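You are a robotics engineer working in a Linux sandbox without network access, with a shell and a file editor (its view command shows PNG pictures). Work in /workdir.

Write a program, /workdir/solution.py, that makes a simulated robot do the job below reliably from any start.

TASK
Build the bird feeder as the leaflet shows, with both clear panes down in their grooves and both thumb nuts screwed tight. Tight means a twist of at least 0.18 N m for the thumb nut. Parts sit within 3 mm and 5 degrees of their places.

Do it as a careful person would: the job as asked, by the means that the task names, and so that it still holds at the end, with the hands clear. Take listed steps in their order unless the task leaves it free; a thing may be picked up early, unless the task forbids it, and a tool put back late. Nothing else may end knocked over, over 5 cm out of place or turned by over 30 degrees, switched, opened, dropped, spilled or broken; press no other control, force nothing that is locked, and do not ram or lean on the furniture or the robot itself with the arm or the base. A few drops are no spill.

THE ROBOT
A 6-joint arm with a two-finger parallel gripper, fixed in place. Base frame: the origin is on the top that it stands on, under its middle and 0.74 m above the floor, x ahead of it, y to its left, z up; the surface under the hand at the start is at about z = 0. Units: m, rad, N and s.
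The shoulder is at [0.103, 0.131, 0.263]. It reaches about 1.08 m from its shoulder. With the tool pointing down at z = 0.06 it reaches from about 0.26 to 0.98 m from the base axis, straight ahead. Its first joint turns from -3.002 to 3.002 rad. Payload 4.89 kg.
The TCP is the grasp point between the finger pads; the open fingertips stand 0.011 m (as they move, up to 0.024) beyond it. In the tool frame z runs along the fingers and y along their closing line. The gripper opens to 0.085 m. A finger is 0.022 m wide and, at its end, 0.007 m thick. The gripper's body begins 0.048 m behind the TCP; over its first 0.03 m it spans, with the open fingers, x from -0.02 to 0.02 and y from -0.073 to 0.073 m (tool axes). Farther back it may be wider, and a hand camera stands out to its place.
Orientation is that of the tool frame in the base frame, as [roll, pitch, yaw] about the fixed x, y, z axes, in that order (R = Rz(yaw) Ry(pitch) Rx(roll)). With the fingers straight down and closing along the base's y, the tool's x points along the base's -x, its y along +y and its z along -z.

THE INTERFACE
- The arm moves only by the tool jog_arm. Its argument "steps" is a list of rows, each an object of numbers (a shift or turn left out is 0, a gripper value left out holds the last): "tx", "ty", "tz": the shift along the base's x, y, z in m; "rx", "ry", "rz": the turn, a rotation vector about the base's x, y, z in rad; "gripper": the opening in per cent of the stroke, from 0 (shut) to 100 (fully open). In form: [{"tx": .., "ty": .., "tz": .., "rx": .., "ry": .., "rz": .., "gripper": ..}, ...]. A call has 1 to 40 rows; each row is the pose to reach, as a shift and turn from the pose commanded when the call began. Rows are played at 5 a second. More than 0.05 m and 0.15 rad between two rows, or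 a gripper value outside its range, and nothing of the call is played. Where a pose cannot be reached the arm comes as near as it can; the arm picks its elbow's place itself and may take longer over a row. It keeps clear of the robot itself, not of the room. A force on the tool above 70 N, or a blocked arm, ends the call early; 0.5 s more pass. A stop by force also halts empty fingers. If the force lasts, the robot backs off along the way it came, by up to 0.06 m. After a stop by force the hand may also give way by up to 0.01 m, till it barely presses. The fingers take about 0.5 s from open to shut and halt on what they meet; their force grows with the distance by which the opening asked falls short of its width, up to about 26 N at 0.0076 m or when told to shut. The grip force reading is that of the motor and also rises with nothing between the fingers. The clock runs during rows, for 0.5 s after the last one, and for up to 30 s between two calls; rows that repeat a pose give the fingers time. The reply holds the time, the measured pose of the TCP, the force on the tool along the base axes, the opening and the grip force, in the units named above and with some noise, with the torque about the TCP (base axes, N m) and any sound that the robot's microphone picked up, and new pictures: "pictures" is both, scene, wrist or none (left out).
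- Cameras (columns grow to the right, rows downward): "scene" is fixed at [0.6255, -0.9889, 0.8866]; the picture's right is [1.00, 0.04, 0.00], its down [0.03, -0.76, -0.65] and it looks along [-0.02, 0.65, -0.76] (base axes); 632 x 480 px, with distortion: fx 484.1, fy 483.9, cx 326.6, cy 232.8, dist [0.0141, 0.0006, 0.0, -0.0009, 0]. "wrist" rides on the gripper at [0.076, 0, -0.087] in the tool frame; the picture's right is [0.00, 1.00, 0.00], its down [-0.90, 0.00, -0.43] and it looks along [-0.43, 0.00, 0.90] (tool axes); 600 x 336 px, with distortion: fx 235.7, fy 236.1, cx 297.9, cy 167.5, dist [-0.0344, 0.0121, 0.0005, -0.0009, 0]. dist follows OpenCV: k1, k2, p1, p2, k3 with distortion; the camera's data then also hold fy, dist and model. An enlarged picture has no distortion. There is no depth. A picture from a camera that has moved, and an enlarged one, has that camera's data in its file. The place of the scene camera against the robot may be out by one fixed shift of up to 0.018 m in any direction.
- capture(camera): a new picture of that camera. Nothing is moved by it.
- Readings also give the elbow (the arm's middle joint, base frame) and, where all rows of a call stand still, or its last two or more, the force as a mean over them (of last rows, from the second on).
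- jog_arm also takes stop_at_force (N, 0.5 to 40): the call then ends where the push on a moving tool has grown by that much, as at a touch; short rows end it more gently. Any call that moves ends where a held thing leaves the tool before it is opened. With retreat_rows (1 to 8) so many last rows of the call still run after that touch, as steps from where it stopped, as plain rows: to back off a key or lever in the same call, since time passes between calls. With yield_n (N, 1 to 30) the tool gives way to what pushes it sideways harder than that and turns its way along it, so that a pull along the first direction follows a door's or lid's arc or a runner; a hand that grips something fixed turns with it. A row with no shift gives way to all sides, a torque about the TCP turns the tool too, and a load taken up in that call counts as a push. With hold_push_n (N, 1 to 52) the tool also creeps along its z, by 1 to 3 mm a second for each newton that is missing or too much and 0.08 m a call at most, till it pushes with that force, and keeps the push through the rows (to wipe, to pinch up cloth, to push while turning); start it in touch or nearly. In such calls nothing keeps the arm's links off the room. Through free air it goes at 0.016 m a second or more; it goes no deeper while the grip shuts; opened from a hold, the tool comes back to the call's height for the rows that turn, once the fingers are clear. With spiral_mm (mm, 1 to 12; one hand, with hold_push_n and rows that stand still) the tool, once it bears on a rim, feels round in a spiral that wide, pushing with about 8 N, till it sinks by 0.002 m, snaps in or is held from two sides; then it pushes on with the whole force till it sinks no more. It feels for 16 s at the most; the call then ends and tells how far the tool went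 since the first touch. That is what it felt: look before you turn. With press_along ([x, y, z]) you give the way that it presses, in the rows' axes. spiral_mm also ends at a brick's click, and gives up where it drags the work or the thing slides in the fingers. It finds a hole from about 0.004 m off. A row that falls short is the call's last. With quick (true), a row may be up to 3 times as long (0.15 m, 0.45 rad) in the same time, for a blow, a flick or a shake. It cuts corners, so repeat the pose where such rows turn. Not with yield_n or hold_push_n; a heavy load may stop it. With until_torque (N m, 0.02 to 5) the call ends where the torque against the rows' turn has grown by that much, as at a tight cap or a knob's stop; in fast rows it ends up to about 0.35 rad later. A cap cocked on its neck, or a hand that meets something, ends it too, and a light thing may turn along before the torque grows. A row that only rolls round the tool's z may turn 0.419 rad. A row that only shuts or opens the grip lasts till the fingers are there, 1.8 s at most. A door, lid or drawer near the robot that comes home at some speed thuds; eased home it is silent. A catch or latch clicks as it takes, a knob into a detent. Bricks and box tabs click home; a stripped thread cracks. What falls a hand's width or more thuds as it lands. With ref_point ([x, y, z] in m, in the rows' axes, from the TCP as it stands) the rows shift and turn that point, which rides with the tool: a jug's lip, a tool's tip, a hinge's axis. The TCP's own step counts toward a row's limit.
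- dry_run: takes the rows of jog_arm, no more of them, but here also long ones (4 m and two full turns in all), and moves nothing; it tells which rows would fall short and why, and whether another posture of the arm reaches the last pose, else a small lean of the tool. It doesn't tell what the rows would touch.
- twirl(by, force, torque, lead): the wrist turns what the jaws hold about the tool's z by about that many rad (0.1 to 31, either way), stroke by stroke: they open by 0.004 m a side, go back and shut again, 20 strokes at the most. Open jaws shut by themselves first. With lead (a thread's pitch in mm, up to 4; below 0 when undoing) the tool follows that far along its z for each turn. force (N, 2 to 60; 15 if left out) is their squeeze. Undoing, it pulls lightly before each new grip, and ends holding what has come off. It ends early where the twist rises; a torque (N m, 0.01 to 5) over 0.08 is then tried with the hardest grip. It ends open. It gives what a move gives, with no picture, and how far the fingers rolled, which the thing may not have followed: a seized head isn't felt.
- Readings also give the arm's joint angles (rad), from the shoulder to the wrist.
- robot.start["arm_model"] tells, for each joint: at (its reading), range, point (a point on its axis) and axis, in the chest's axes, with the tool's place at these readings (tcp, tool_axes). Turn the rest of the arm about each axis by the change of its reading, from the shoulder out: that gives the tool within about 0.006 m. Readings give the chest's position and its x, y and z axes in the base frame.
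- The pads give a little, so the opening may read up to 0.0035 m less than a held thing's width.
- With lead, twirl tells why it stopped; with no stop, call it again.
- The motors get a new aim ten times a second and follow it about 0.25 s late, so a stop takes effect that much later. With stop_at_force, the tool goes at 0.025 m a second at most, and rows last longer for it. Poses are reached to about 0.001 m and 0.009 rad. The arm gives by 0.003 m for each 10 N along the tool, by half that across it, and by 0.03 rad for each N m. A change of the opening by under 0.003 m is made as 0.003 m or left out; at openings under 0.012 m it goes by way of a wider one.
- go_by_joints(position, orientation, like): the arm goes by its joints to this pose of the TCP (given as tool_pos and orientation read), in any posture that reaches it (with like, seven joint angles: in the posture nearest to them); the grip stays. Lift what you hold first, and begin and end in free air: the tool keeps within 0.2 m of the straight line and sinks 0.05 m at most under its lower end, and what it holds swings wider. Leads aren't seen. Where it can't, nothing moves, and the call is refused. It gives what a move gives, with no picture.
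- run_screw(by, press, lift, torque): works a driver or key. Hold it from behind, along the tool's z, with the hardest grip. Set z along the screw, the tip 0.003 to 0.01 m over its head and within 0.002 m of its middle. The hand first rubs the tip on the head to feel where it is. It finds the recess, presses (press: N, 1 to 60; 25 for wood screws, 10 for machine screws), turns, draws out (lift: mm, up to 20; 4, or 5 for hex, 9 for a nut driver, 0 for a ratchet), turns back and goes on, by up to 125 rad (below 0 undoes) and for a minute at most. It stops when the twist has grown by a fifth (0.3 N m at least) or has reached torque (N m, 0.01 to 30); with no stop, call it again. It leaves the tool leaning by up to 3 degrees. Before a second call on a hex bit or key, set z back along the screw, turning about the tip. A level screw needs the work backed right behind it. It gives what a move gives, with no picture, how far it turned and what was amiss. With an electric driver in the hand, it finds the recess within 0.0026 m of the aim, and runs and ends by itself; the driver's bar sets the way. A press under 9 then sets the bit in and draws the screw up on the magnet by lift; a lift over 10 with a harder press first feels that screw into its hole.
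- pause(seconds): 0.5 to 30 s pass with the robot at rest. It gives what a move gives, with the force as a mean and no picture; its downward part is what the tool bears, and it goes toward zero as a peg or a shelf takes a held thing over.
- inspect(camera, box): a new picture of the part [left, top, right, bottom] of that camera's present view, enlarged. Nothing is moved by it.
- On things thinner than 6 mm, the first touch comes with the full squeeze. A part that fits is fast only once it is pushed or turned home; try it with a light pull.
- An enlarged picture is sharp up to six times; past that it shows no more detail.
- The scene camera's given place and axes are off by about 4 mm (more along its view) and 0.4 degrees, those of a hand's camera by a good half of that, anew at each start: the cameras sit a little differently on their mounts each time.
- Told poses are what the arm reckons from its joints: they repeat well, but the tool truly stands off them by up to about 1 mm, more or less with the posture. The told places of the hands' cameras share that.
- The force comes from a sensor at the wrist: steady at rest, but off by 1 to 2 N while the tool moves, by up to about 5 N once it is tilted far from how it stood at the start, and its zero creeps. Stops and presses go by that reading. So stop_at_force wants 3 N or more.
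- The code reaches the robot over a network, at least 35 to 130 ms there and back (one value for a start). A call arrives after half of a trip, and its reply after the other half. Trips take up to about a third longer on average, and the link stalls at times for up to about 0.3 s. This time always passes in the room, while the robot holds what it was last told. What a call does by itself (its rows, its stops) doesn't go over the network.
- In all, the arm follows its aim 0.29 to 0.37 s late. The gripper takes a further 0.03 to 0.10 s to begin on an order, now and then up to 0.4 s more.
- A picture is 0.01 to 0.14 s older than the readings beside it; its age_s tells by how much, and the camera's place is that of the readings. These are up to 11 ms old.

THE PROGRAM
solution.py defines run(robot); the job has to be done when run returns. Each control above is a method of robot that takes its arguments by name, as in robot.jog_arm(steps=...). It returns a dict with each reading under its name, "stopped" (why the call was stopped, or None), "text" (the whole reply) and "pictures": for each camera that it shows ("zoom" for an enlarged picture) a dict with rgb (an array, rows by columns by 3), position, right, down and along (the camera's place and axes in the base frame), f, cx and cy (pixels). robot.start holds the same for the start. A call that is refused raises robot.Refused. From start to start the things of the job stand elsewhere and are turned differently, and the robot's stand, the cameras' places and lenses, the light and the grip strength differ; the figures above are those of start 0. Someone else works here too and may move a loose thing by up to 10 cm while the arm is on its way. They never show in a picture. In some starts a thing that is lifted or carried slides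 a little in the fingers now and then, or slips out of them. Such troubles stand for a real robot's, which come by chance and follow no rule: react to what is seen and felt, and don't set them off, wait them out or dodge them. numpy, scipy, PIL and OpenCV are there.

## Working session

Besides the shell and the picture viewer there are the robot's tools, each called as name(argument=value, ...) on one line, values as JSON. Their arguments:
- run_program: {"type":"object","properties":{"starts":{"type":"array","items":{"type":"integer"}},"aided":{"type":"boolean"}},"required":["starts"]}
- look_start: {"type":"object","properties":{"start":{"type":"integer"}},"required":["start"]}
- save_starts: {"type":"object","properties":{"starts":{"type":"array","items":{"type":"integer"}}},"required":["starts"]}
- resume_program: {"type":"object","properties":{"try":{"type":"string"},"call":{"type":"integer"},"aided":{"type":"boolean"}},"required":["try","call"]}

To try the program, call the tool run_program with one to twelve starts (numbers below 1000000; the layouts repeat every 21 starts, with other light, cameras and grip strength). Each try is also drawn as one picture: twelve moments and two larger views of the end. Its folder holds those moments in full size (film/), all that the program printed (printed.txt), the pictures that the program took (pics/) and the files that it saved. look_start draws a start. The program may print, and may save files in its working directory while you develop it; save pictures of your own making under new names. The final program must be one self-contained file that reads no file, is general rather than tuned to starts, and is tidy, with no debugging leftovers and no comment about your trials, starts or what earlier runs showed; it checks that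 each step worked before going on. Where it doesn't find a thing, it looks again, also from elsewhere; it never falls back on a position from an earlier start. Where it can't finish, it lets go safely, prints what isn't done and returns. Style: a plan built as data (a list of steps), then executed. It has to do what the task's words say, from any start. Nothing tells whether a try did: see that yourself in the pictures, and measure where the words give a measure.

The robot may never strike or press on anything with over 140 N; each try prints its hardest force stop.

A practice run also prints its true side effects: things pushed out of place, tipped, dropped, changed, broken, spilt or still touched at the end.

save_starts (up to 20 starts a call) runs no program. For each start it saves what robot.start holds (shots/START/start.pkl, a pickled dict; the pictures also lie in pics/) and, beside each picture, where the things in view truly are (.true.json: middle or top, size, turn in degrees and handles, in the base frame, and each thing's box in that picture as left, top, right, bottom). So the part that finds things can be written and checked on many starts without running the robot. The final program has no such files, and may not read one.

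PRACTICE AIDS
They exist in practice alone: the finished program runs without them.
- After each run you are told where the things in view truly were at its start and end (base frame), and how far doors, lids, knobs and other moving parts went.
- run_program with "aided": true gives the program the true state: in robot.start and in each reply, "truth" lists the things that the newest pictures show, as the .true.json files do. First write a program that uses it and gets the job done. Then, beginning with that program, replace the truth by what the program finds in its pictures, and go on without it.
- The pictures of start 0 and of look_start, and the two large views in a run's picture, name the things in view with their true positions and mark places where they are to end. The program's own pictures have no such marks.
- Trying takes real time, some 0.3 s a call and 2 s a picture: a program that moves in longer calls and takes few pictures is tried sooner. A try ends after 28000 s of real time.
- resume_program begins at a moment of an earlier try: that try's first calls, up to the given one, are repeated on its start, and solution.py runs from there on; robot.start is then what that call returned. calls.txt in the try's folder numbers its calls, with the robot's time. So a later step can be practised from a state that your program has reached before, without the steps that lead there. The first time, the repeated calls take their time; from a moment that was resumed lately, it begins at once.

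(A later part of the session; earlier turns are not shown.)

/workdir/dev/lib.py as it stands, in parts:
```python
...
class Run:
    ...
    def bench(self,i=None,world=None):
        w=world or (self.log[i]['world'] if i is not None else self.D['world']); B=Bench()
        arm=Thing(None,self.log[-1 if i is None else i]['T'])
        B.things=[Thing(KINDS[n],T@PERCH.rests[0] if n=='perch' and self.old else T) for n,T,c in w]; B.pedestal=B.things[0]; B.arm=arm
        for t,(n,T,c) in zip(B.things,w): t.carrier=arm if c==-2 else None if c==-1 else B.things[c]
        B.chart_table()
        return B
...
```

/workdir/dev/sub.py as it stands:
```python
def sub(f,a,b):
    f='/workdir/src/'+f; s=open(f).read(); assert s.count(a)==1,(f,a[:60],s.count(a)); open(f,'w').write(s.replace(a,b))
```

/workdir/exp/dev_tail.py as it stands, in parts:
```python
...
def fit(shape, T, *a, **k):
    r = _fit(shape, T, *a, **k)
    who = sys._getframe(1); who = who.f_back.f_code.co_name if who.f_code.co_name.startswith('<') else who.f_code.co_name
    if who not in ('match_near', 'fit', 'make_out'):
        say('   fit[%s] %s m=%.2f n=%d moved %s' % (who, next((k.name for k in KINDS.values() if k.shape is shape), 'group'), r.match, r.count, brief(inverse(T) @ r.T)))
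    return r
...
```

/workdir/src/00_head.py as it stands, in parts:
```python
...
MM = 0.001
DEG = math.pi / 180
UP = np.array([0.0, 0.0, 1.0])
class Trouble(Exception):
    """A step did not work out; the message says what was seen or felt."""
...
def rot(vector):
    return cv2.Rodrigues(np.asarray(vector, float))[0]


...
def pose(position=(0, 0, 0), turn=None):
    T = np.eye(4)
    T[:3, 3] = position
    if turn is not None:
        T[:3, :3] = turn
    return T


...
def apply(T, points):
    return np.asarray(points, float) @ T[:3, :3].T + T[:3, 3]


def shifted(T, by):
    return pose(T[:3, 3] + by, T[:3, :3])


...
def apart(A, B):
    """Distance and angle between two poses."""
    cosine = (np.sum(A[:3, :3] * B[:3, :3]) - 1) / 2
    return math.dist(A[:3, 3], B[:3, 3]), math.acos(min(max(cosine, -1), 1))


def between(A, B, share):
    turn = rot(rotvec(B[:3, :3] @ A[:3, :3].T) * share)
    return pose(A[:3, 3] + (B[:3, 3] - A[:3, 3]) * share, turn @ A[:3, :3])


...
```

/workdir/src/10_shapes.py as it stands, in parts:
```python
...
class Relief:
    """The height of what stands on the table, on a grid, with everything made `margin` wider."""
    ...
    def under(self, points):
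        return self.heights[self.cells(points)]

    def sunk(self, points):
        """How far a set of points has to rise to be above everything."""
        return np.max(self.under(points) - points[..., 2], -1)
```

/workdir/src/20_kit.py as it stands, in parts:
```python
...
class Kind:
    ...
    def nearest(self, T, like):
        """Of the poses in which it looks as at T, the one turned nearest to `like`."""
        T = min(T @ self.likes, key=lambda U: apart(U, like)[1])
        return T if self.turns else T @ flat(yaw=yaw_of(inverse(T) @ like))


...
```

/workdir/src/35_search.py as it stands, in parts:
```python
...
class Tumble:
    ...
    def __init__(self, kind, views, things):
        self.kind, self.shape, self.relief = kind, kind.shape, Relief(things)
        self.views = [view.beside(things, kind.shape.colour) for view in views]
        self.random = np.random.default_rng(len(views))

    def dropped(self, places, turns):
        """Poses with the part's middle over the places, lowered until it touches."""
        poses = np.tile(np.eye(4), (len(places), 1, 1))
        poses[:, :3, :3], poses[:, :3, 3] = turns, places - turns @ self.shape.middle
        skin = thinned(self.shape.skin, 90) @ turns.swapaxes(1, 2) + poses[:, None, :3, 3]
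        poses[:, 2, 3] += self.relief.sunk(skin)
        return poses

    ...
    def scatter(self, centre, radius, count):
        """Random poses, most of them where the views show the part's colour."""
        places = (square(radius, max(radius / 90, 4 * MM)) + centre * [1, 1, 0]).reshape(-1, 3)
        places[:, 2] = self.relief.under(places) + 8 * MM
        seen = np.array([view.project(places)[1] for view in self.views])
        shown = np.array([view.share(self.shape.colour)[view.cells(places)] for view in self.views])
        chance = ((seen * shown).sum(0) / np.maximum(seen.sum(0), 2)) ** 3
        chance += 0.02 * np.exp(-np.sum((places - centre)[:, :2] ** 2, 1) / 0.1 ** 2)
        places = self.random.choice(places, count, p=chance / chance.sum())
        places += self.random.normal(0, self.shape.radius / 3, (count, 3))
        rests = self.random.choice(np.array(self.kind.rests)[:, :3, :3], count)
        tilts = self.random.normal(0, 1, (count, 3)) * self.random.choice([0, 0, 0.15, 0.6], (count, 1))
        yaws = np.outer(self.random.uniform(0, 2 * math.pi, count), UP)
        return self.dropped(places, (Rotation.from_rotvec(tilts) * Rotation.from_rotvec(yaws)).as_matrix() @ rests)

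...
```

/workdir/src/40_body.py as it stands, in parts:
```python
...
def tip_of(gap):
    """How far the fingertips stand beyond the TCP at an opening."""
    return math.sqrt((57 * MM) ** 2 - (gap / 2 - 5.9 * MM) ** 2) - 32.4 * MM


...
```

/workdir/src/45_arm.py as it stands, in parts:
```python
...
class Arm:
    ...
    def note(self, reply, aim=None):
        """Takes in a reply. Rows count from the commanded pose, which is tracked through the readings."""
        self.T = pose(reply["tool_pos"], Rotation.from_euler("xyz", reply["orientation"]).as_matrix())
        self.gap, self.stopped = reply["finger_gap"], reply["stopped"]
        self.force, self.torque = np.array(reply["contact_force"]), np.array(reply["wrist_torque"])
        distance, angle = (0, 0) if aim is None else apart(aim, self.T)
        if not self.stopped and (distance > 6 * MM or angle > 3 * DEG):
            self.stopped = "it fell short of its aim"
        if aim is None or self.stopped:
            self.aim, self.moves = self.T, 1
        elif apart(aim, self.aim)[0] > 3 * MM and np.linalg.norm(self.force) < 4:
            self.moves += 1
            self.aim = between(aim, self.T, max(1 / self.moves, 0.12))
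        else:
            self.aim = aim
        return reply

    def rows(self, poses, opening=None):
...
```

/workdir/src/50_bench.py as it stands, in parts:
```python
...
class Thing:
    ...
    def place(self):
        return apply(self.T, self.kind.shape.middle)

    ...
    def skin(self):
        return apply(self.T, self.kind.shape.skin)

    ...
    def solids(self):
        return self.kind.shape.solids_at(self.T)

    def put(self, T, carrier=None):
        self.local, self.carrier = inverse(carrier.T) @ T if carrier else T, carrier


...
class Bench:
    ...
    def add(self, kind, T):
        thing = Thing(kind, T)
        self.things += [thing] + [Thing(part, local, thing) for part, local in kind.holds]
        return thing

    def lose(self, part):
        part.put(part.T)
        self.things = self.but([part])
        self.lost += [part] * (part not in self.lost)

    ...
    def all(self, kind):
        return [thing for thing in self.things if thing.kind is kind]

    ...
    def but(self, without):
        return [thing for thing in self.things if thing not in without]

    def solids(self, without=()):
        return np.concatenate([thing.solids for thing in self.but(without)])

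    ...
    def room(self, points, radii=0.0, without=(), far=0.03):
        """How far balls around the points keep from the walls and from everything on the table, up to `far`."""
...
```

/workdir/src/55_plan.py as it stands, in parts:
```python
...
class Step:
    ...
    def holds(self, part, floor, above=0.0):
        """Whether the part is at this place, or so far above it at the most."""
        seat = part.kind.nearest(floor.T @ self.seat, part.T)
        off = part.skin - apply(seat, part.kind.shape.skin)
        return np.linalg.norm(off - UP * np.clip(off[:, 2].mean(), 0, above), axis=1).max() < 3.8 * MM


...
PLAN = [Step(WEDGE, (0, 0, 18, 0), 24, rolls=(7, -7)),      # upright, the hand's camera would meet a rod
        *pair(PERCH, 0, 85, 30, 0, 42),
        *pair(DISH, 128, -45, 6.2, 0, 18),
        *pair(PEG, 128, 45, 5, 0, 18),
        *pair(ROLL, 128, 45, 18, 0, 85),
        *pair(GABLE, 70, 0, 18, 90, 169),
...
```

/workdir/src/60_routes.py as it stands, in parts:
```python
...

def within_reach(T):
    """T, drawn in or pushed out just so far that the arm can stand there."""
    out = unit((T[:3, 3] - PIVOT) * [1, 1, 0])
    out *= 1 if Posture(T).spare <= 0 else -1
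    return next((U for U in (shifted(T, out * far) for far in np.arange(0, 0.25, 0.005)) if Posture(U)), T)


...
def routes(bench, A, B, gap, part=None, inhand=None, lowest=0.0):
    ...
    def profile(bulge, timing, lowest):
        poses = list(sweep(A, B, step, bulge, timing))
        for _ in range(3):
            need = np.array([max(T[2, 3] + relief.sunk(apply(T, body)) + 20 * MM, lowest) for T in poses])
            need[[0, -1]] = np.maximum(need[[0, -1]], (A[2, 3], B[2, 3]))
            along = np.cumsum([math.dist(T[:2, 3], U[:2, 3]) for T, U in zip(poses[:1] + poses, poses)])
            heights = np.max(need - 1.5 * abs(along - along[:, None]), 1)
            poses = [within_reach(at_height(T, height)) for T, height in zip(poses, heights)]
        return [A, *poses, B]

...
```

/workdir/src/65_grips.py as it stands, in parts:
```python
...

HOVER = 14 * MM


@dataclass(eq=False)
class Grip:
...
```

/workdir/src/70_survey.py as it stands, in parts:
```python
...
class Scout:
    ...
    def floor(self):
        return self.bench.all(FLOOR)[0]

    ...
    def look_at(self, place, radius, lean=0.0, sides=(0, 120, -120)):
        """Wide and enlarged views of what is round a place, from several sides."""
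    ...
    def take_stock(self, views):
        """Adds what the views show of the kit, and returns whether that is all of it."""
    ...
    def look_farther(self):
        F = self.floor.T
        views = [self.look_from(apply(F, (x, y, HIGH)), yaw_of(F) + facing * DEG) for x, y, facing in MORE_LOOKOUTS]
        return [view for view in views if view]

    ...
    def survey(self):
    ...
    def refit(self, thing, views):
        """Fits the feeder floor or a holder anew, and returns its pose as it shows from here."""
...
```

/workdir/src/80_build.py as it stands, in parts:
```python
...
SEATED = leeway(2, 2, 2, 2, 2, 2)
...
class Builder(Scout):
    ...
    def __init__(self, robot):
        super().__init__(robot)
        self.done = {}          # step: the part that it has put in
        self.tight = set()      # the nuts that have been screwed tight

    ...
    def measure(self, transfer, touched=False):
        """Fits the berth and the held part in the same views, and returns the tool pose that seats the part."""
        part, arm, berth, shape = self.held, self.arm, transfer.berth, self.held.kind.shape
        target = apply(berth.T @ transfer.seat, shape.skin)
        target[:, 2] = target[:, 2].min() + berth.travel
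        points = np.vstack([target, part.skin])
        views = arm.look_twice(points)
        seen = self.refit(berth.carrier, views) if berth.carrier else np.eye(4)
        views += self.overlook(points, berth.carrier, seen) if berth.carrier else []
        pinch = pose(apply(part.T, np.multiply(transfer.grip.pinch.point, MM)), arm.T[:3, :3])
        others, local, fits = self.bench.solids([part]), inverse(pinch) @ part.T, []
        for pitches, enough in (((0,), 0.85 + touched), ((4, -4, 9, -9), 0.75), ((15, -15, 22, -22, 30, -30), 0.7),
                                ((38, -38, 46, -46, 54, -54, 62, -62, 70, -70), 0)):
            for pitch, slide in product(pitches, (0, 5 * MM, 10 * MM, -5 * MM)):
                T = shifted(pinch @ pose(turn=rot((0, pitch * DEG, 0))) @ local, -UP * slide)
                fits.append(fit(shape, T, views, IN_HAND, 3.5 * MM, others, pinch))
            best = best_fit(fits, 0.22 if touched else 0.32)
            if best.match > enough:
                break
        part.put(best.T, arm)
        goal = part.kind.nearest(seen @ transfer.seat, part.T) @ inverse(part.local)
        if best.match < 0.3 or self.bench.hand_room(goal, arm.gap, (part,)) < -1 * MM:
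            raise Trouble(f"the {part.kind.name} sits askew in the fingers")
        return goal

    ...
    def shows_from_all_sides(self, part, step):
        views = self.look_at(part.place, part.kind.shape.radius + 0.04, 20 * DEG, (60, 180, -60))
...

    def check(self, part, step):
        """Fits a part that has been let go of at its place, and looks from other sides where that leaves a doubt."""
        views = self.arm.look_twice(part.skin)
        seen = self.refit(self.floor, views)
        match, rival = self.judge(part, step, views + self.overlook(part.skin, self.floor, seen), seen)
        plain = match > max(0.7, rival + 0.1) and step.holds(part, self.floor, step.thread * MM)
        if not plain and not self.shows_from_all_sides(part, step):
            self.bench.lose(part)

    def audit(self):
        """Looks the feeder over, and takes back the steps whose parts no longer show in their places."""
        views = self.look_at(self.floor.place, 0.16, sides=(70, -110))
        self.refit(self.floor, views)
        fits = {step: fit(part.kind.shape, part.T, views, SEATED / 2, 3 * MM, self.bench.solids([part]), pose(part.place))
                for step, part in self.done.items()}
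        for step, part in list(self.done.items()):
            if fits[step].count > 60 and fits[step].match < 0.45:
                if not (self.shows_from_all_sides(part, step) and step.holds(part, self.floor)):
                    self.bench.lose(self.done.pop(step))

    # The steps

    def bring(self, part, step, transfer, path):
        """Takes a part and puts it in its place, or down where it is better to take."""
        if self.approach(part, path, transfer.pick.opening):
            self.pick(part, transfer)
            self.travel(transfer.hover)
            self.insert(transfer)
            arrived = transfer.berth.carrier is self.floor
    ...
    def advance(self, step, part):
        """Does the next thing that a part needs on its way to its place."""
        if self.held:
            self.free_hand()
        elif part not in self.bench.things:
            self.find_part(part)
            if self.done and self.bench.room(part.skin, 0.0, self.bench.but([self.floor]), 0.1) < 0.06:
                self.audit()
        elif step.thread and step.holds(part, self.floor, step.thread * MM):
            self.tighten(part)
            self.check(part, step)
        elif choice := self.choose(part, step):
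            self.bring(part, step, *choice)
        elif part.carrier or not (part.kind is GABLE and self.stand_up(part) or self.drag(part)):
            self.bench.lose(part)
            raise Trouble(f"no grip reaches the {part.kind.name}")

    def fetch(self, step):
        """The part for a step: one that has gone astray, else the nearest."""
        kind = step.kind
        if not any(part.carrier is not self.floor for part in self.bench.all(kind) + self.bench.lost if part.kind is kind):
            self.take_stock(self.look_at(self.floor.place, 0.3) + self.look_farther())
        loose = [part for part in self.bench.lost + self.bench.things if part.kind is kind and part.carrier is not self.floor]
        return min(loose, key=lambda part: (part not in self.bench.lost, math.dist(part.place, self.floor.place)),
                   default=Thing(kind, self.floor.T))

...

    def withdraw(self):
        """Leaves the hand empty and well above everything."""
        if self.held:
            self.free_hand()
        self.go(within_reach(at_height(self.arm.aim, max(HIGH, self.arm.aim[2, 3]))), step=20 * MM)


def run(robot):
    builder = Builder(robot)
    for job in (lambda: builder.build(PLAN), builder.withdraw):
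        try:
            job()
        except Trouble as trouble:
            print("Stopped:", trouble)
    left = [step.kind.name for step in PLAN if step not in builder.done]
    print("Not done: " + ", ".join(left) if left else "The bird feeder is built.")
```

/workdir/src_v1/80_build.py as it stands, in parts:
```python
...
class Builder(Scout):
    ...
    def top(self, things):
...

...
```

```bash
cd /workdir; grep -n "STEP 7" -A75 runs/025_start53/trace.txt | grep -E "pic|fit\[measure" | cut -c1-130 | head -50; cat dev/v.py
```

```text
413-   #189 pic 79 wrist 
414-   #190 pic 80 wrist zoom
417-   #191 pic 81 scene 
418- > pick suet roll  
425-   #197 pic 82 wrist 
426-   #198 pic 83 wrist zoom
428-   #199 pic 84 scene zoom
430-   fit[measure] suet roll m=0.38 n=438 moved [-0.3  0.1  0.2] [0.03, 0.61, 0.0]
431-   fit[measure] suet roll m=0.47 n=464 moved [-0.5  0.9  0.3] [0.33, 0.6, 0.0]
432-   fit[measure] suet roll m=0.54 n=486 moved [ 1.3  0.5 -0.1] [0.33, -1.78, -0.01]
433-   fit[measure] suet roll m=0.40 n=414 moved [ 2.6 -0.3 -0.7] [-0.27, -4.09, -0.02]
434-   fit[measure] suet roll m=0.41 n=439 moved [-1.2  0.6 -0.2] [0.35, 1.95, 0.01]
435-   fit[measure] suet roll m=0.41 n=460 moved [0.5 0.6 1. ] [0.15, -0.43, 0.0]
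436-   fit[measure] suet roll m=0.53 n=486 moved [ 3.4  0.6 -0.1] [0.42, -5.49, -0.02]
437-   fit[measure] suet roll m=0.39 n=423 moved [ 0.1  0.1 -1. ] [-0.15, 1.12, 0.0]
438-   fit[measure] suet roll m=0.46 n=445 moved [ 1.5 -0.3  0.2] [-0.04, -1.54, -0.01]
439-   fit[measure] suet roll m=0.50 n=481 moved [ 1.6 -0.3 -0.7] [-0.21, -2.94, -0.01]
440-   fit[measure] suet roll m=0.50 n=489 moved [ 0.7 -0.7  0.7] [-0.41, 0.18, 0.01]
441-   fit[measure] suet roll m=0.43 n=415 moved [ 0.6 -0.3 -0.7] [-0.47, -1.12, -0.0]
442-   fit[measure] suet roll m=0.51 n=467 moved [ 0.   1.7 -0.7] [0.42, 1.54, 0.01]
443-   fit[measure] suet roll m=0.48 n=474 moved [ 2.7  1.1 -0. ] [0.52, -2.24, 0.0]
444-   fit[measure] suet roll m=0.41 n=494 moved [ 1.6  1.3 -0.8] [0.57, -1.9, 0.02]
445-   fit[measure] suet roll m=0.35 n=424 moved [-1.4  0.2 -0.7] [0.12, 1.72, 0.0]
446-   fit[measure] suet roll m=0.46 n=470 moved [ 0.3 -0.   1.8] [-0.4, -0.81, -0.0]
447-   fit[measure] suet roll m=0.53 n=498 moved [ 0.9 -0.2 -0.7] [-0.18, -0.2, 0.0]
448-   fit[measure] suet roll m=0.48 n=508 moved [ 0.3 -0.2  0.6] [-0.06, 0.38, 0.01]
449-   fit[measure] suet roll m=0.45 n=410 moved [-0.5 -0.  -0. ] [-0.03, 1.63, 0.01]
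450-   fit[measure] suet roll m=0.38 n=446 moved [1.4 0.5 0.2] [0.08, -1.13, -0.0]
451-   fit[measure] suet roll m=0.44 n=473 moved [2.6 1.1 1.3] [0.24, -1.75, 0.01]
452-   fit[measure] suet roll m=0.42 n=494 moved [-1.6  1.  -0.3] [0.21, 1.77, 0.04]
453-   fit[measure] suet roll m=0.36 n=431 moved [ 1.   0.4 -1.2] [-0.04, 0.09, -0.01]
454-   fit[measure] suet roll m=0.51 n=507 moved [-2.1  0.   1.3] [0.03, 2.05, 0.01]
455-   fit[measure] suet roll m=0.50 n=514 moved [-0.9 -0.8 -1.3] [-0.41, 0.91, 0.02]
456-   fit[measure] suet roll m=0.47 n=513 moved [-0.4 -0.9  1.4] [0.03, 2.2, 0.05]
457-   fit[measure] suet roll m=0.46 n=494 moved [-0.8 -0.5 -0.9] [-0.14, -0.6, -0.01]
458-   fit[measure] suet roll m=0.39 n=455 moved [ 1.   0.2 -0.5] [0.04, -0.46, -0.0]
459-   fit[measure] suet roll m=0.34 n=478 moved [-0.8  0.3 -0.9] [0.32, 1.72, 0.01]
460-   fit[measure] suet roll m=0.41 n=489 moved [-1.4  0.5 -0.4] [0.16, 2.85, 0.03]
461-   fit[measure] suet roll m=0.32 n=434 moved [0.9 0.3 0.4] [0.22, -0.76, -0.01]
462-   fit[measure] suet roll m=0.46 n=503 moved [-1.5 -0.2  1.3] [-0.22, 1.97, 0.01]
463-   fit[measure] suet roll m=0.46 n=512 moved [-0.4 -0.8  0.7] [-0.49, 1.51, 0.02]
464-   fit[measure] suet roll m=0.40 n=519 moved [-1.1  0.2  0.2] [0.38, 1.77, 0.01]
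465-   fit[measure] suet roll m=0.43 n=484 moved [-0.4  0.2 -0.7] [0.18, 0.02, 0.0]
466-   fit[measure] suet roll m=0.37 n=454 moved [-0.1 -0.6  0.2] [-0.21, -0.34, -0.0]
467-   fit[measure] suet roll m=0.36 n=478 moved [-0.6 -0.4  0.1] [0.0, 1.1, -0.01]
468-   fit[measure] suet roll m=0.46 n=494 moved [-0.1  0.4 -0.6] [0.46, -0.14, 0.01]
469-   fit[measure] suet roll m=0.35 n=442 moved [ 2.   0.1 -0.8] [-0.06, -2.31, -0.01]
470-   fit[measure] suet roll m=0.40 n=375 moved [-0.  -0.5  0.5] [-0.02, 0.12, -0.0]
471-   fit[measure] suet roll m=0.40 n=380 moved [-0.6 -1.1  1. ] [-0.05, 1.45, 0.08]
472-   fit[measure] suet roll m=0.37 n=369 moved [0.5 0.1 0.2] [0.03, -1.02, 0.05]
"""v.py RUN i,j,k [names|-|all] [cols] [width] -> dev/o.png"""
import sys; exec(open('/workdir/dev/lib.py').read())
R=Run(sys.argv[1]); names=sys.argv[3] if len(sys.argv)>3 else 'all'
names=None if names=='all' else names.split(',')
sheet([R.show(int(i),names) for i in sys.argv[2].split(',')],int(sys.argv[4]) if len(sys.argv)>4 else 2,w=int(sys.argv[5]) if len(sys.argv)>5 else 600)
```

```bash
cd /workdir; python3 dev/v.py 025_start53 82,83,84,86,89,92 - 3 560
```

```text
(no output)
```

View /workdir/dev/o.png

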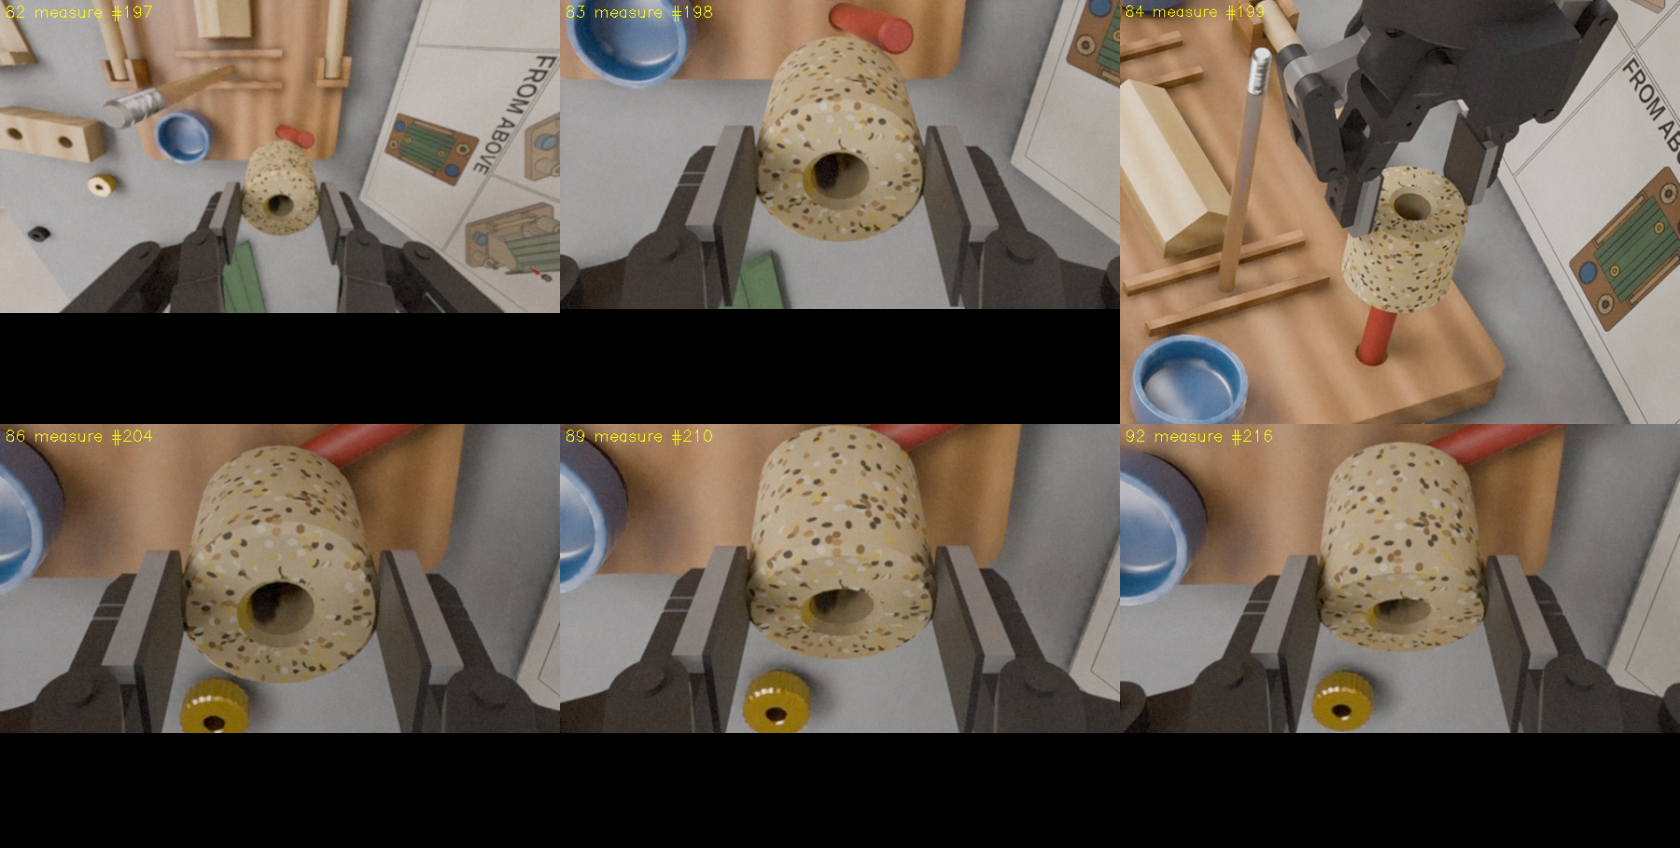

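```bash
cd /workdir; awk '/^STEP 5 suet peg call 734/{p=1} p' runs/025_start53/trace.txt | grep -vE "fit\[best_of|^ > (do|choose|advance)" | sed -E 's/ +/ /g' | cut -c1-170 | head -64
```

```text
STEP 5 suet peg call 734 t=1426
 > find_part suet peg 
 #736 jog_arm n=8 d=[115.5 -78.3 7. ] t=1430 at [ 641.9 -288. 231.6] F=[-0.1 -0.1 0.6] tq=[0.0, -0.03, 0.03] gap=85.2 g=0 
 #737 pic 306 wrist 
 #738 pic 307 wrist zoom
 #740 jog_arm n=21 d=[ 61.6 -95.1 -0.2] t=1435 at [ 703.3 -383.1 230.6] F=[-0.4 -0.3 0. ] tq=[0.04, -0.07, 0.01] gap=85.2 g=0 
 #741 pic 308 wrist 
 #742 pic 309 wrist zoom
 #744 jog_arm n=24 d=[ 35.6 65.4 -20.8] t=1441 at [ 738.6 -317.3 209.6] F=[ 0.2 -0.7 0.1] tq=[0.1, 0.01, 0.01] gap=85.2 g=0 
 #745 jog_arm n=14 d=[16.1 35.4 21. ] t=1444 at [ 755.2 -282.5 231.4] F=[ 0.1 -0.6 1.4] tq=[0.08, -0.01, 0.01] gap=85.2 g=0 
 #746 pic 310 wrist 
 #747 pic 311 wrist zoom
 #748 pic 312 scene 
 > make_out suet peg 
 < make_out m=0.56 c=0.85 n=751 [ 726.5 -240.2 16.3] [24.23, -45.52, 58.02]
 sure? 0.56+0.85 at [ 726.5 -240.2 16.3]
 sure? 0.56+0.85 at [ 726.5 -240.2 16.3]
 < found [ 726.5 -240.2 16.3] [24.23, -45.52, 58.02] 
 > audit 
 (cpu 9 s)
 #750 jog_arm n=24 d=[-187.2 -23.4 4.8] t=1459 at [ 567.8 -305.8 236.1] F=[ 0.3 -0.8 0.3] tq=[0.11, 0.02, 0.0] gap=85.2 g=0 
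 #751 jog_arm n=7 d=[-39.4 1.6 59.1] t=1461 at [ 528.5 -304.1 294.9] F=[-0.1 -0.1 -0.2] tq=[0.01, -0.04, 0.02] gap=85.2 g=0 
 #752 pic 313 wrist 
 #753 pic 314 wrist zoom
 #755 jog_arm n=25 d=[ 86.3 77.4 -22.5] t=1467 at [ 615.2 -226.8 272.5] F=[ 0. -0.6 0.4] tq=[0.09, 0.0, 0.01] gap=85.2 g=0 
 #756 jog_arm n=5 d=[ 9.9 11.3 22.5] t=1469 at [ 625. -215.5 295.4] F=[ 0.1 -0.9 0.4] tq=[0.12, -0.02, 0.0] gap=85.2 g=0 
 #757 pic 315 wrist 
 #758 pic 316 wrist zoom
 fit[refit] feeder floor m=0.74 n=1174 moved [-0.5 -0.7 -0.2] [0.01, 0.0, 0.08]
 fit[audit] seed wedge m=0.00 n=0 moved [0. 0. 0.] [0.0, 0.0, 0.0]
 fit[audit] perch m=0.96 n=222 moved [-0.2 0.6 -0. ] [-0.22, -0.06, 0.0]
 fit[audit] perch m=0.90 n=232 moved [-0.1 1.2 -0. ] [0.03, -0.0, -0.0]
 fit[audit] water dish m=0.79 n=290 moved [-0.4 0.2 0.4] [0.01, -0.03, 0.0]
 fit[audit] water dish m=0.72 n=284 moved [1.1 0.3 0. ] [0.0, 0.06, -0.0]
 fit[audit] suet peg m=0.70 n=182 moved [0.1 0.3 0.3] [-0.38, -0.04, -0.0]
 fit[audit] suet roll m=0.88 n=478 moved [-0.1 1. 0.4] [-0.43, 0.2, 0.0]
 fit[audit] suet roll m=0.90 n=466 moved [0.8 1.4 0.6] [0.25, -0.65, 0.0]
 fit[audit] gable m=0.00 n=0 moved [0. 0. 0.] [0.0, 0.0, 0.0]
 fit[audit] gable m=0.00 n=0 moved [0. 0. 0.] [0.0, 0.0, 0.0]
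 fit[audit] pane m=0.00 n=0 moved [0. 0. 0.] [0.0, 0.0, 0.0]
 fit[audit] pane m=0.00 n=0 moved [0. 0. 0.] [0.0, 0.0, 0.0]
 fit[audit] roof m=0.87 n=1478 moved [0.7 1.2 0.3] [0.07, -0.14, 0.25]
 fit[audit] washer m=0.84 n=172 moved [-0.2 1.1 1.3] [-0.05, 0.28, -0.0]
 fit[audit] washer m=0.80 n=174 moved [0.4 0.8 1.2] [-0.04, -0.16, -0.0]
 fit[audit] thumb nut m=0.82 n=460 moved [-0.1 1.1 0.9] [-0.32, 0.35, 0.0]
 fit[audit] thumb nut m=0.83 n=460 moved [-0.1 0.9 0.6] [-0.21, 0.34, -0.0]
 (cpu 24 s)
 < choose cost 8.9 pinch (0, 0, 45) lean 16 open 28 berth peg block
 #761 jog_arm n=25 d=[ 80.6 -41.7 -85. ] t=1499 at [ 705.2 -257.3 210.4] F=[-1.2 0.1 0.5] tq=[-0.04, -0.18, 0.01] gap=28.0 g=0 
 #762 jog_arm n=8 d=[ 13.3 -7.1 -94.3] t=1502 at [ 718.4 -264. 115.5] F=[-0.1 0.4 -0.3] tq=[-0.05, -0.02, 0.05] gap=28.0 g=0 
 > sight suet peg 
 #763 pic 317 wrist 
 #764 pic 318 wrist zoom
 fit[sight] suet peg m=0.62 n=246 moved [-0.7 -2.1 0.6] [-1.94, 0.1, -1.67]
 sure? 0.62+0.93 at [ 729.9 -238. 16.2]
 #765 pic 319 scene 
 > pick suet peg 
 #766 jog_arm n=2 d=[ 2.3 2.5 -0. ] t=1503 at [ 720.9 -261.8 115.7] F=[-1.4 0.1 -0.4] tq=[-0.01, -0.2, 0.03] gap=28.0 g=0 
 #767 jog_arm n=14 stop_a=6 d=[ 0. 0. -50.5] t=1506 at [ 720.9 -261.8 64.5] F=[-1.1 0.2 -0.5] tq=[-0.04, -0.15, 0.04] gap=28.0 g=0 
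 #768 jog_arm n=2 d=[0. 0. 0.] t=1508 at [ 720.9 -261.8 64.5] F=[-1.2 -0.1 -0.3] tq=[0.0, -0.16, 0.03] gap=0.0 g=28 
 #769 jog_arm n=2 d=[0. 0. 0.] t=1509 at [ 720.9 -261.8 64.4] F=[-1.4 -0.1 -0.2] tq=[0.01, -0.19, 0.03] gap=28.0 g=0 
 #770 jog_arm n=7 d=[ 0. 0. 50.6] t=1511 at [ 720.8 -261.9 116. ] F=[-1.2 0.1 -0.3] tq=[-0.02, -0.16, 0.03] gap=28.0 g=0 
 ! pick: the fingers shut to 0 mm instead of on the suet peg
 > find_part suet peg 
```

```bash
cd /workdir; python3 dev/v.py 025_start53 307,309,311,318 "suet peg" 2 700
```

```text
(no output)
```

View /workdir/dev/o.png

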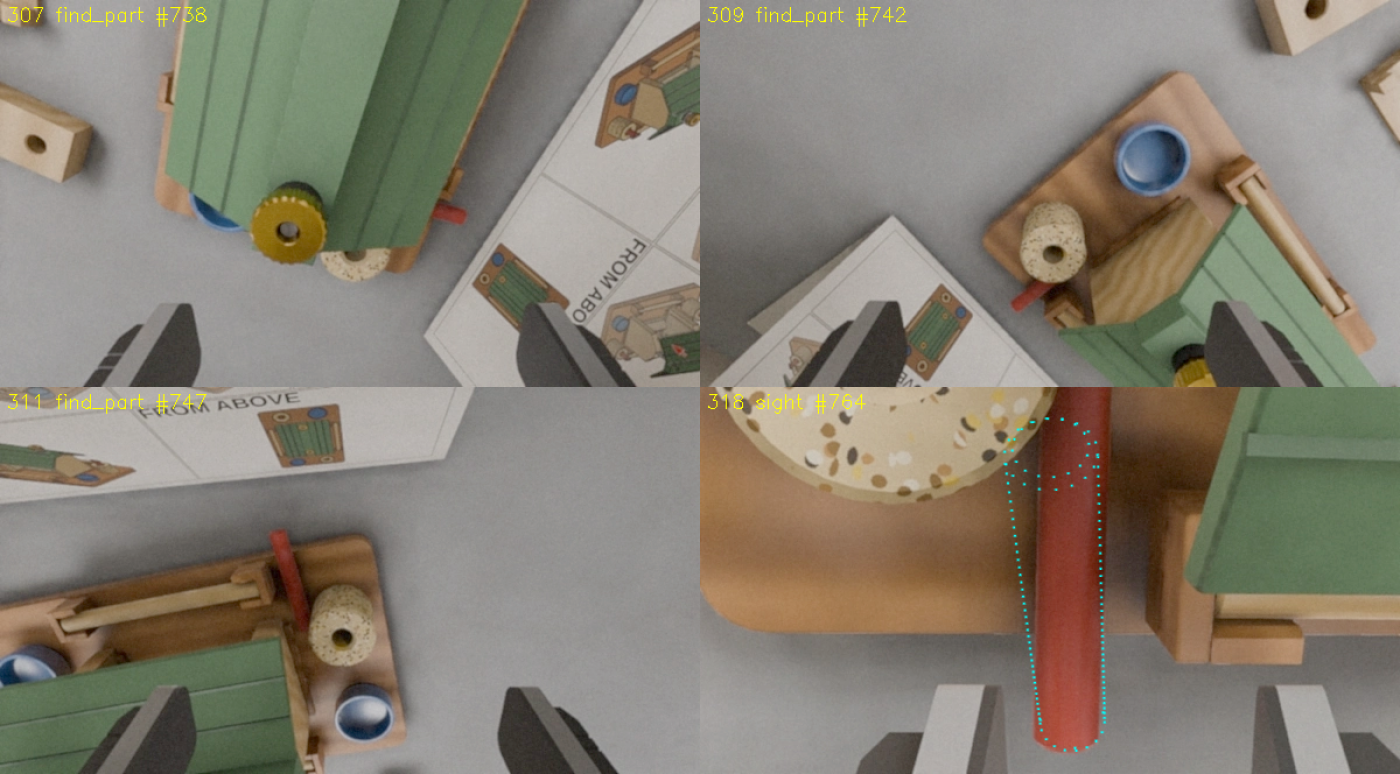

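```bash
cd /workdir; cat runs/0{14,19,21,23,24,25}_*/trace.txt | grep -E "^   #[0-9]+ (jog_arm|twirl)" | sed -E 's/^.* g=[0-9]+ //; s/[0-9]+(\.[0-9]+)?/N/g' | cut -c1-330 | sort | uniq -c | sort -rn | head -30; grep -n "fell short" runs/02*/trace.txt | cut -c1-140 | head
```

```text
   9520 
    790 STOP stopped in row N (touch)
    152 fingers rolled: N | strokes: N
    132 hardest press of base, trunk or arm so far: N N | stops so far: N
     71 STOP fingers rolled: N | strokes: N | stopped: the twist at the wrist rose to the torque asked for
     29 the tool went since the first touch: [-N, N, -N]
     26 stops so far: N, the hardest at N N
     25 STOP the tool went since the first touch: [-N, N, -N] | stopped in row N: it sank and bears again, or is held from two sides; the commanded pose is now the measured one
     21 the tool went since the first touch: [N, N, -N]
     20 STOP the tool went since the first touch: [-N, -N, -N] | stopped in row N: it sank and bears again, or is held from two sides; the commanded pose is now the measured one
     17 the tool went since the first touch: [N, -N, -N]
     14 STOP the tool went since the first touch: [N, N, -N] | stopped in row N: it sank and bears again, or is held from two sides; the commanded pose is now the measured one
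     14 STOP the tool went since the first touch: [N, -N, -N] | stopped in row N: it sank and bears again, or is held from two sides; the commanded pose is now the measured one
     14 STOP stopped in row N: the held thing left the tool; the commanded pose is now the measured one
     10 the tool went since the first touch: [N, -N, N]
     10 the tool went since the first touch: [-N, -N, -N]
     10 out of reach, approached as far as the arm can: row N (row N: the arm would meet the robot's body; short by N m and N rad)
      8 heard: thud
      7 STOP hardest press of base, trunk or arm so far: N N | stops so far: N | stopped in row N (touch)
      6 the tool went since the first touch: [N, N, N]
      4 the tool went since the first touch: [-N, N, N]
      4 STOP heard: thud | stopped in row N: the held thing left the tool; the commanded pose is now the measured one
      2 STOP the tool went since the first touch: [-N, -N, N] | stopped in row N: it sank and bears again, or is held from two sides; the commanded pose is now the measured one
      2 STOP fingers rolled: N | strokes: N | stopped: the jaws are shut, and hold nothing
      1 the wrist leant on something, up to N N | hardest press of base, trunk or arm so far: N N | stops so far: N
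      1 the tool went since the first touch: [-N, -N, N]
      1 out of reach, approached as far as the arm can: row N (row N: joint N at its end (N is at the shoulder); short by N m and N rad)
      1 heard: thud, thud | fingers rolled: N | strokes: N
      1 heard: thud, thud
      1 heard: thud | stops so far: N, the hardest at N N
runs/024_start22/trace.txt:282: ! find_part: the arm stopped: it fell short of its aim
runs/024_start22/trace.txt:286: ! find_part: the arm stopped: it fell short of its aim
runs/024_start22/trace.txt:297: ! find_part: the arm stopped: it fell short of its aim
runs/024_start22/trace.txt:301: ! find_part: the arm stopped: it fell short of its aim
runs/024_start22/trace.txt:312: ! find_part: the arm stopped: it fell short of its aim
runs/024_start22/trace.txt:316: ! find_part: the arm stopped: it fell short of its aim
runs/024_start22/trace.txt:327: ! find_part: the arm stopped: it fell short of its aim
runs/024_start22/trace.txt:331: ! find_part: the arm stopped: it fell short of its aim
runs/024_start22/trace.txt:346: ! find_part: the arm stopped: it fell short of its aim
runs/024_start22/trace.txt:350: ! find_part: the arm stopped: it fell short of its aim
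```

```bash
cd /workdir; grep -h -B1 -A3 "out of reach" runs/0{14,19,21,23,24,25}_*/trace.txt | grep -E "jog_arm|^--" | sed -E 's/ +/ /g; s/ F=\[[^]]*\] tq=\[[^]]*\]//' | cut -c1-260 | head -24
```

```text
 #96 jog_arm n=38 d=[ 44.7 29.1 -49.9] t=230 at [ 146.7 -236.6 209.8] gap=66.5 g=0 out of reach, approached as far as the arm can: row 20 (row 20: the arm would meet the robot's body; short by 0.001 m and 0.087 rad)
 #97 jog_arm n=21 d=[ 22.5 15.7 -138.5] t=232 at [ 146.7 -236.7 209.8] gap=66.5 g=0 out of reach, approached as far as the arm can: row 1 (row 1: the arm would meet the robot's body; short by 0.003 m and 0.14 rad)
--
 #18 jog_arm n=13 d=[ -85. -232.3 -0. ] t=33 at [142.1 369.5 300. ] gap=85.1 g=0 out of reach, approached as far as the arm can: row 9 (row 9: the arm would meet the robot's body; short by 0.004 m and 0.0 rad)
--
 #195 jog_arm n=5 d=[ 0. 0. 49.8] t=321 at [ 68.1 336.4 168.6] gap=18.0 g=24 
 #196 jog_arm n=20 d=[238. 254.7 125. ] t=322 at [ 67.9 336.8 215.2] gap=18.0 g=24 out of reach, approached as far as the arm can: row 2 (row 2: the arm would meet the robot's body; short by 0.023 m and 0.0 rad)
--
 #252 jog_arm n=9 d=[ 84.4 -65.7 -106. ] t=472 at [ 77.7 333.8 209.7] gap=19.1 g=0 out of reach, approached as far as the arm can: row 4 (row 4: the arm would meet the robot's body; short by 0.006 m and 0.0 rad)
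--
 #258 jog_arm n=5 d=[ 0. 0. 50.] t=479 at [108.7 306.8 136.5] gap=2.9 g=19 
 #259 jog_arm n=14 d=[128.7 247.3 71. ] t=480 at [108.3 306.6 174.8] gap=2.9 g=19 out of reach, approached as far as the arm can: row 2 (row 2: the arm would meet the robot's body; short by 0.021 m and 0.0 rad)
--
 #270 jog_arm n=16 d=[ -99.4 -273.4 -26.6] t=494 at [141. 287.9 210.4] gap=18.7 g=0 out of reach, approached as far as the arm can: row 12 (row 12: the arm would meet the robot's body; short by 0.007 m and 0.0 rad)
--
 #273 jog_arm n=7 d=[ -6.1 -2.6 -87.4] t=496 at [140. 287. 210.2] gap=18.7 g=0 out of reach, approached as far as the arm can: row 3 (row 3: the arm would meet the robot's body; short by 0.005 m and 0.0 rad)
--
 #276 jog_arm n=7 d=[ -6.2 -8.4 -87.2] t=498 at [140.1 287. 210.1] gap=18.7 g=0 out of reach, approached as far as the arm can: row 3 (row 3: the arm would meet the robot's body; short by 0.01 m and 0.017 rad)
--
 #282 jog_arm n=5 d=[ 0. 0. 50.] t=505 at [133.6 279.1 137.6] gap=2.9 g=19 
 #283 jog_arm n=18 d=[164.2 237.9 71.1] t=507 at [133.5 279. 194.7] gap=2.9 g=19 out of reach, approached as far as the arm can: row 2 (row 2: the arm would meet the robot's body; short by 0.013 m and 0.0 rad)
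--
 #178 jog_arm n=3 d=[ 0. 0. 60.] t=318 at [ 637.3 -667.5 291.8] gap=60.0 g=0 out of reach, approached as far as the arm can: row 2 (row 2: joint 3 at its end (1 is at the shoulder); short by 0.028 m and 0.0 rad)
```

```bash
cd /workdir; python3 - <<'E'
exec(open('/workdir/dev/sub.py').read())
sub('45_arm.py','''        distance, angle = (0, 0) if aim is None else apart(aim, self.T)
        if not self.stopped and (distance > 6 * MM or angle > 3 * DEG):
            self.stopped = "it fell short of its aim"
        if aim is None or self.stopped:
            self.aim, self.moves = self.T, 1
        elif apart(aim, self.aim)[0] > 3 * MM and np.linalg.norm(self.force) < 4:
            self.moves += 1
            self.aim = between(aim, self.T, max(1 / self.moves, 0.12))
        else:
            self.aim = aim
        return reply
''','''        distance, angle = (0, 0) if aim is None else apart(aim, self.T)
        short, load = distance > 6 * MM or angle > 3 * DEG, np.linalg.norm(self.force)
        if aim is None or self.stopped or short and (load < 7 or "out of reach" in reply["text"]):
            self.aim, self.moves = self.T, 1
        elif apart(aim, self.aim)[0] > 3 * MM and load < 4:
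            self.moves += 1
            self.aim = between(aim, self.T, max(1 / self.moves, 0.12))
        else:
            self.aim = aim
        self.stopped = self.stopped or short and "it fell short of its aim"
        return reply
''')
sub('65_grips.py','''HOVER = 14 * MM


''','')
sub('60_routes.py','''def within_reach(T):''','''HOVER = 27 * MM             # room under a carried part, enough for it to slide in the fingers


def within_reach(T):''')
sub('60_routes.py','relief.sunk(apply(T, body)) + 20 * MM','relief.sunk(apply(T, body)) + HOVER')
sub('35_search.py','''        self.kind, self.shape, self.relief = kind, kind.shape, Relief(things)
''','''        self.kind, self.shape = kind, kind.shape
        # It lies on top of all things, or else under the eaves or close beside something.
        self.top, self.ground = Relief(things), Relief([thing for thing in things if thing.skin[:, 2].min() < 0.06])
        self.ground.heights = ndimage.minimum_filter(self.ground.heights, 3)
''')
sub('35_search.py','''        """Poses with the part's middle over the places, lowered until it touches."""''','''        """Poses with the part's middle over the places, set down on the nearer of the two levels."""''')
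sub('35_search.py','''        poses[:, 2, 3] += self.relief.sunk(skin)
''','''        high, low = self.top.sunk(skin), self.ground.sunk(skin)
        poses[:, 2, 3] += np.where(abs(high) < abs(low), high, low)
''')
sub('35_search.py','''        places[:, 2] = self.relief.under(places) + 8 * MM
''','''        places = np.vstack([places + np.outer(level.under(places) + 8 * MM, UP) for level in (self.top, self.ground)])
''')
sub('80_build.py','''        for pitches, enough in (((0,), 0.85 + touched), ((4, -4, 9, -9), 0.75), ((15, -15, 22, -22, 30, -30), 0.7),
                                ((38, -38, 46, -46, 54, -54, 62, -62, 70, -70), 0)):
            for pitch, slide in product(pitches, (0, 5 * MM, 10 * MM, -5 * MM)):
                T = shifted(pinch @ pose(turn=rot((0, pitch * DEG, 0))) @ local, -UP * slide)
''','''        for pitches, slides, enough in IN_HAND_GUESSES[:]:
            for pitch, slide in product(pitches, slides):
                T = shifted(pinch @ pose(turn=rot((0, pitch * DEG, 0))) @ local, -UP * slide * MM)
''')
E
grep -n "IN_HAND_GUESSES" -B6 -A12 src/80_build.py
```

```text
126-        points = np.vstack([target, part.skin])
127-        views = arm.look_twice(points)
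128-        seen = self.refit(berth.carrier, views) if berth.carrier else np.eye(4)
129-        views += self.overlook(points, berth.carrier, seen) if berth.carrier else []
130-        pinch = pose(apply(part.T, np.multiply(transfer.grip.pinch.point, MM)), arm.T[:3, :3])
131-        others, local, fits = self.bench.solids([part]), inverse(pinch) @ part.T, []
132:        for pitches, slides, enough in IN_HAND_GUESSES[:]:
133-            for pitch, slide in product(pitches, slides):
134-                T = shifted(pinch @ pose(turn=rot((0, pitch * DEG, 0))) @ local, -UP * slide * MM)
135-                fits.append(fit(shape, T, views, IN_HAND, 3.5 * MM, others, pinch))
136-            best = best_fit(fits, 0.22 if touched else 0.32)
137-            if best.match > enough:
138-                break
139-        part.put(best.T, arm)
140-        goal = part.kind.nearest(seen @ transfer.seat, part.T) @ inverse(part.local)
141-        if best.match < 0.3 or self.bench.hand_room(goal, arm.gap, (part,)) < -1 * MM:
142-            raise Trouble(f"the {part.kind.name} sits askew in the fingers")
143-        return goal
144-
```

```bash
cd /workdir; python3 - <<'E'
exec(open('/workdir/dev/sub.py').read())
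sub('80_build.py','''        for pitches, slides, enough in IN_HAND_GUESSES[:]:
            for pitch, slide in product(pitches, slides):
                T = shifted(pinch @ pose(turn=rot((0, pitch * DEG, 0))) @ local, -UP * slide * MM)
''','''        bite = tip_of(arm.gap) - apply(part.local, shape.skin)[:, 2].min()
        for pitches, enough in (((0,), 0.85 + touched), ((4, -4, 9, -9), 0.75), ((15, -15, 22, -22, 30, -30), 0.7),
                                ((38, -38, 46, -46, 54, -54, 62, -62, 70, -70), 0)):
            for pitch, slide in product(pitches, (0, -5 * MM, *np.arange(5 * MM, min(bite + 2 * MM, HOVER), 5 * MM))):
                T = shifted(pinch @ pose(turn=rot((0, pitch * DEG, 0))) @ local, -UP * slide)
''')
sub('80_build.py','''        self.done = {}          # step: the part that it has put in
''','''        self.parts = {}         # step: the part that has been chosen for it
        self.done = set()       # the steps whose parts are in their places
''')
sub('80_build.py','''        if not plain and not self.shows_from_all_sides(part, step):
            self.bench.lose(part)

    def audit(self):
        """Looks the feeder over, and takes back the steps whose parts no longer show in their places."""
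        views = self.look_at(self.floor.place, 0.16, sides=(70, -110))
        self.refit(self.floor, views)
        fits = {step: fit(part.kind.shape, part.T, views, SEATED / 2, 3 * MM, self.bench.solids([part]), pose(part.place))
                for step, part in self.done.items()}
        for step, part in list(self.done.items()):
            if fits[step].count > 60 and fits[step].match < 0.45:
                if not (self.shows_from_all_sides(part, step) and step.holds(part, self.floor)):
                    self.bench.lose(self.done.pop(step))
''','''        if not plain and not self.shows_from_all_sides(part, step):
            self.bench.lose(part)
        else:
            self.review(views)

    def review(self, views):
        """Takes back the steps whose parts no longer show in their places."""
        parts = {step: self.parts[step] for step in PLAN if step in self.done}
        fits = [fit(part.kind.shape, part.T, views, SEATED / 2, 3 * MM, self.bench.solids([part]), pose(part.place))
                for part in parts.values()]
        for (step, part), found in zip(parts.items(), fits):
            if found.count > 60 and found.match < 0.4:
                if not (self.shows_from_all_sides(part, step) and step.holds(part, self.floor)):
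                    self.done.remove(step)
                    self.bench.lose(part)

    def audit(self):
        """Looks the feeder over from two sides."""
        views = self.look_at(self.floor.place, 0.16, sides=(70, -110))
        self.refit(self.floor, views)
        self.review(views)
''')
sub('80_build.py','''            if self.done and self.bench.room(part.skin, 0.0, self.bench.but([self.floor]), 0.1) < 0.06:
                self.audit()
''','''            self.audit()
''')
s=open('/workdir/src/80_build.py').read()
a=s.index('    def fetch(self, step):'); b=s.index('    def withdraw(self):')
s=s[:a]+'''    def fetch(self, kind):
        """The nearest part of a kind that no step has yet."""
        if all(part in self.parts.values() for part in self.bench.all(kind)):
            self.take_stock(self.look_at(self.floor.place, 0.3) + self.look_farther())
        free = [part for part in self.bench.all(kind) + self.bench.lost if part.kind is kind
                and part not in self.parts.values()]
        return min(free, key=lambda part: math.dist(part.place, self.floor.place), default=Thing(kind, self.floor.T))

    def do(self, step):
        """Takes a step one move farther, and marks it as done when its part is in place."""
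        part = self.parts[step] = self.parts.get(step) or self.fetch(step.kind)
        if not self.seated(step, part):
            self.advance(step, part)
        if self.seated(step, part):
            part.put(part.kind.nearest(self.floor.T @ step.seat, part.T), self.floor)
            self.done.add(step)
            if len(self.done) == len(PLAN):
                self.audit()

    def seated(self, step, part):
        return (part in self.bench.things and not part.carrier and step.holds(part, self.floor)
                and (part in self.tight or not step.thread))

    def build(self):
        """Works on the first step that isn't done until none is left, or one has used up its tries."""
        self.survey()
        tries = dict.fromkeys(PLAN, 30)
        while step := next((step for step in PLAN if step not in self.done), None):
            if tries[step] <= 0:
                raise Trouble(f"the {step.kind.name} can't be put in its place")
            tries[step] -= 1
            try:
                self.do(step)
            except Trouble as trouble:
                print(f"Trouble with the {step.kind.name}: {trouble}")
                tries[step] -= 1

'''+s[b:]
s=s.replace("(lambda: builder.build(PLAN), builder.withdraw)","(builder.build, builder.withdraw)")
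open('/workdir/src/80_build.py','w').write(s)
E
sed -n '/def fetch/,$p' src/80_build.py | head -5
```

```text
    def fetch(self, kind):
        """The nearest part of a kind that no step has yet."""
        if all(part in self.parts.values() for part in self.bench.all(kind)):
            self.take_stock(self.look_at(self.floor.place, 0.3) + self.look_farther())
        free = [part for part in self.bench.all(kind) + self.bench.lost if part.kind is kind
```

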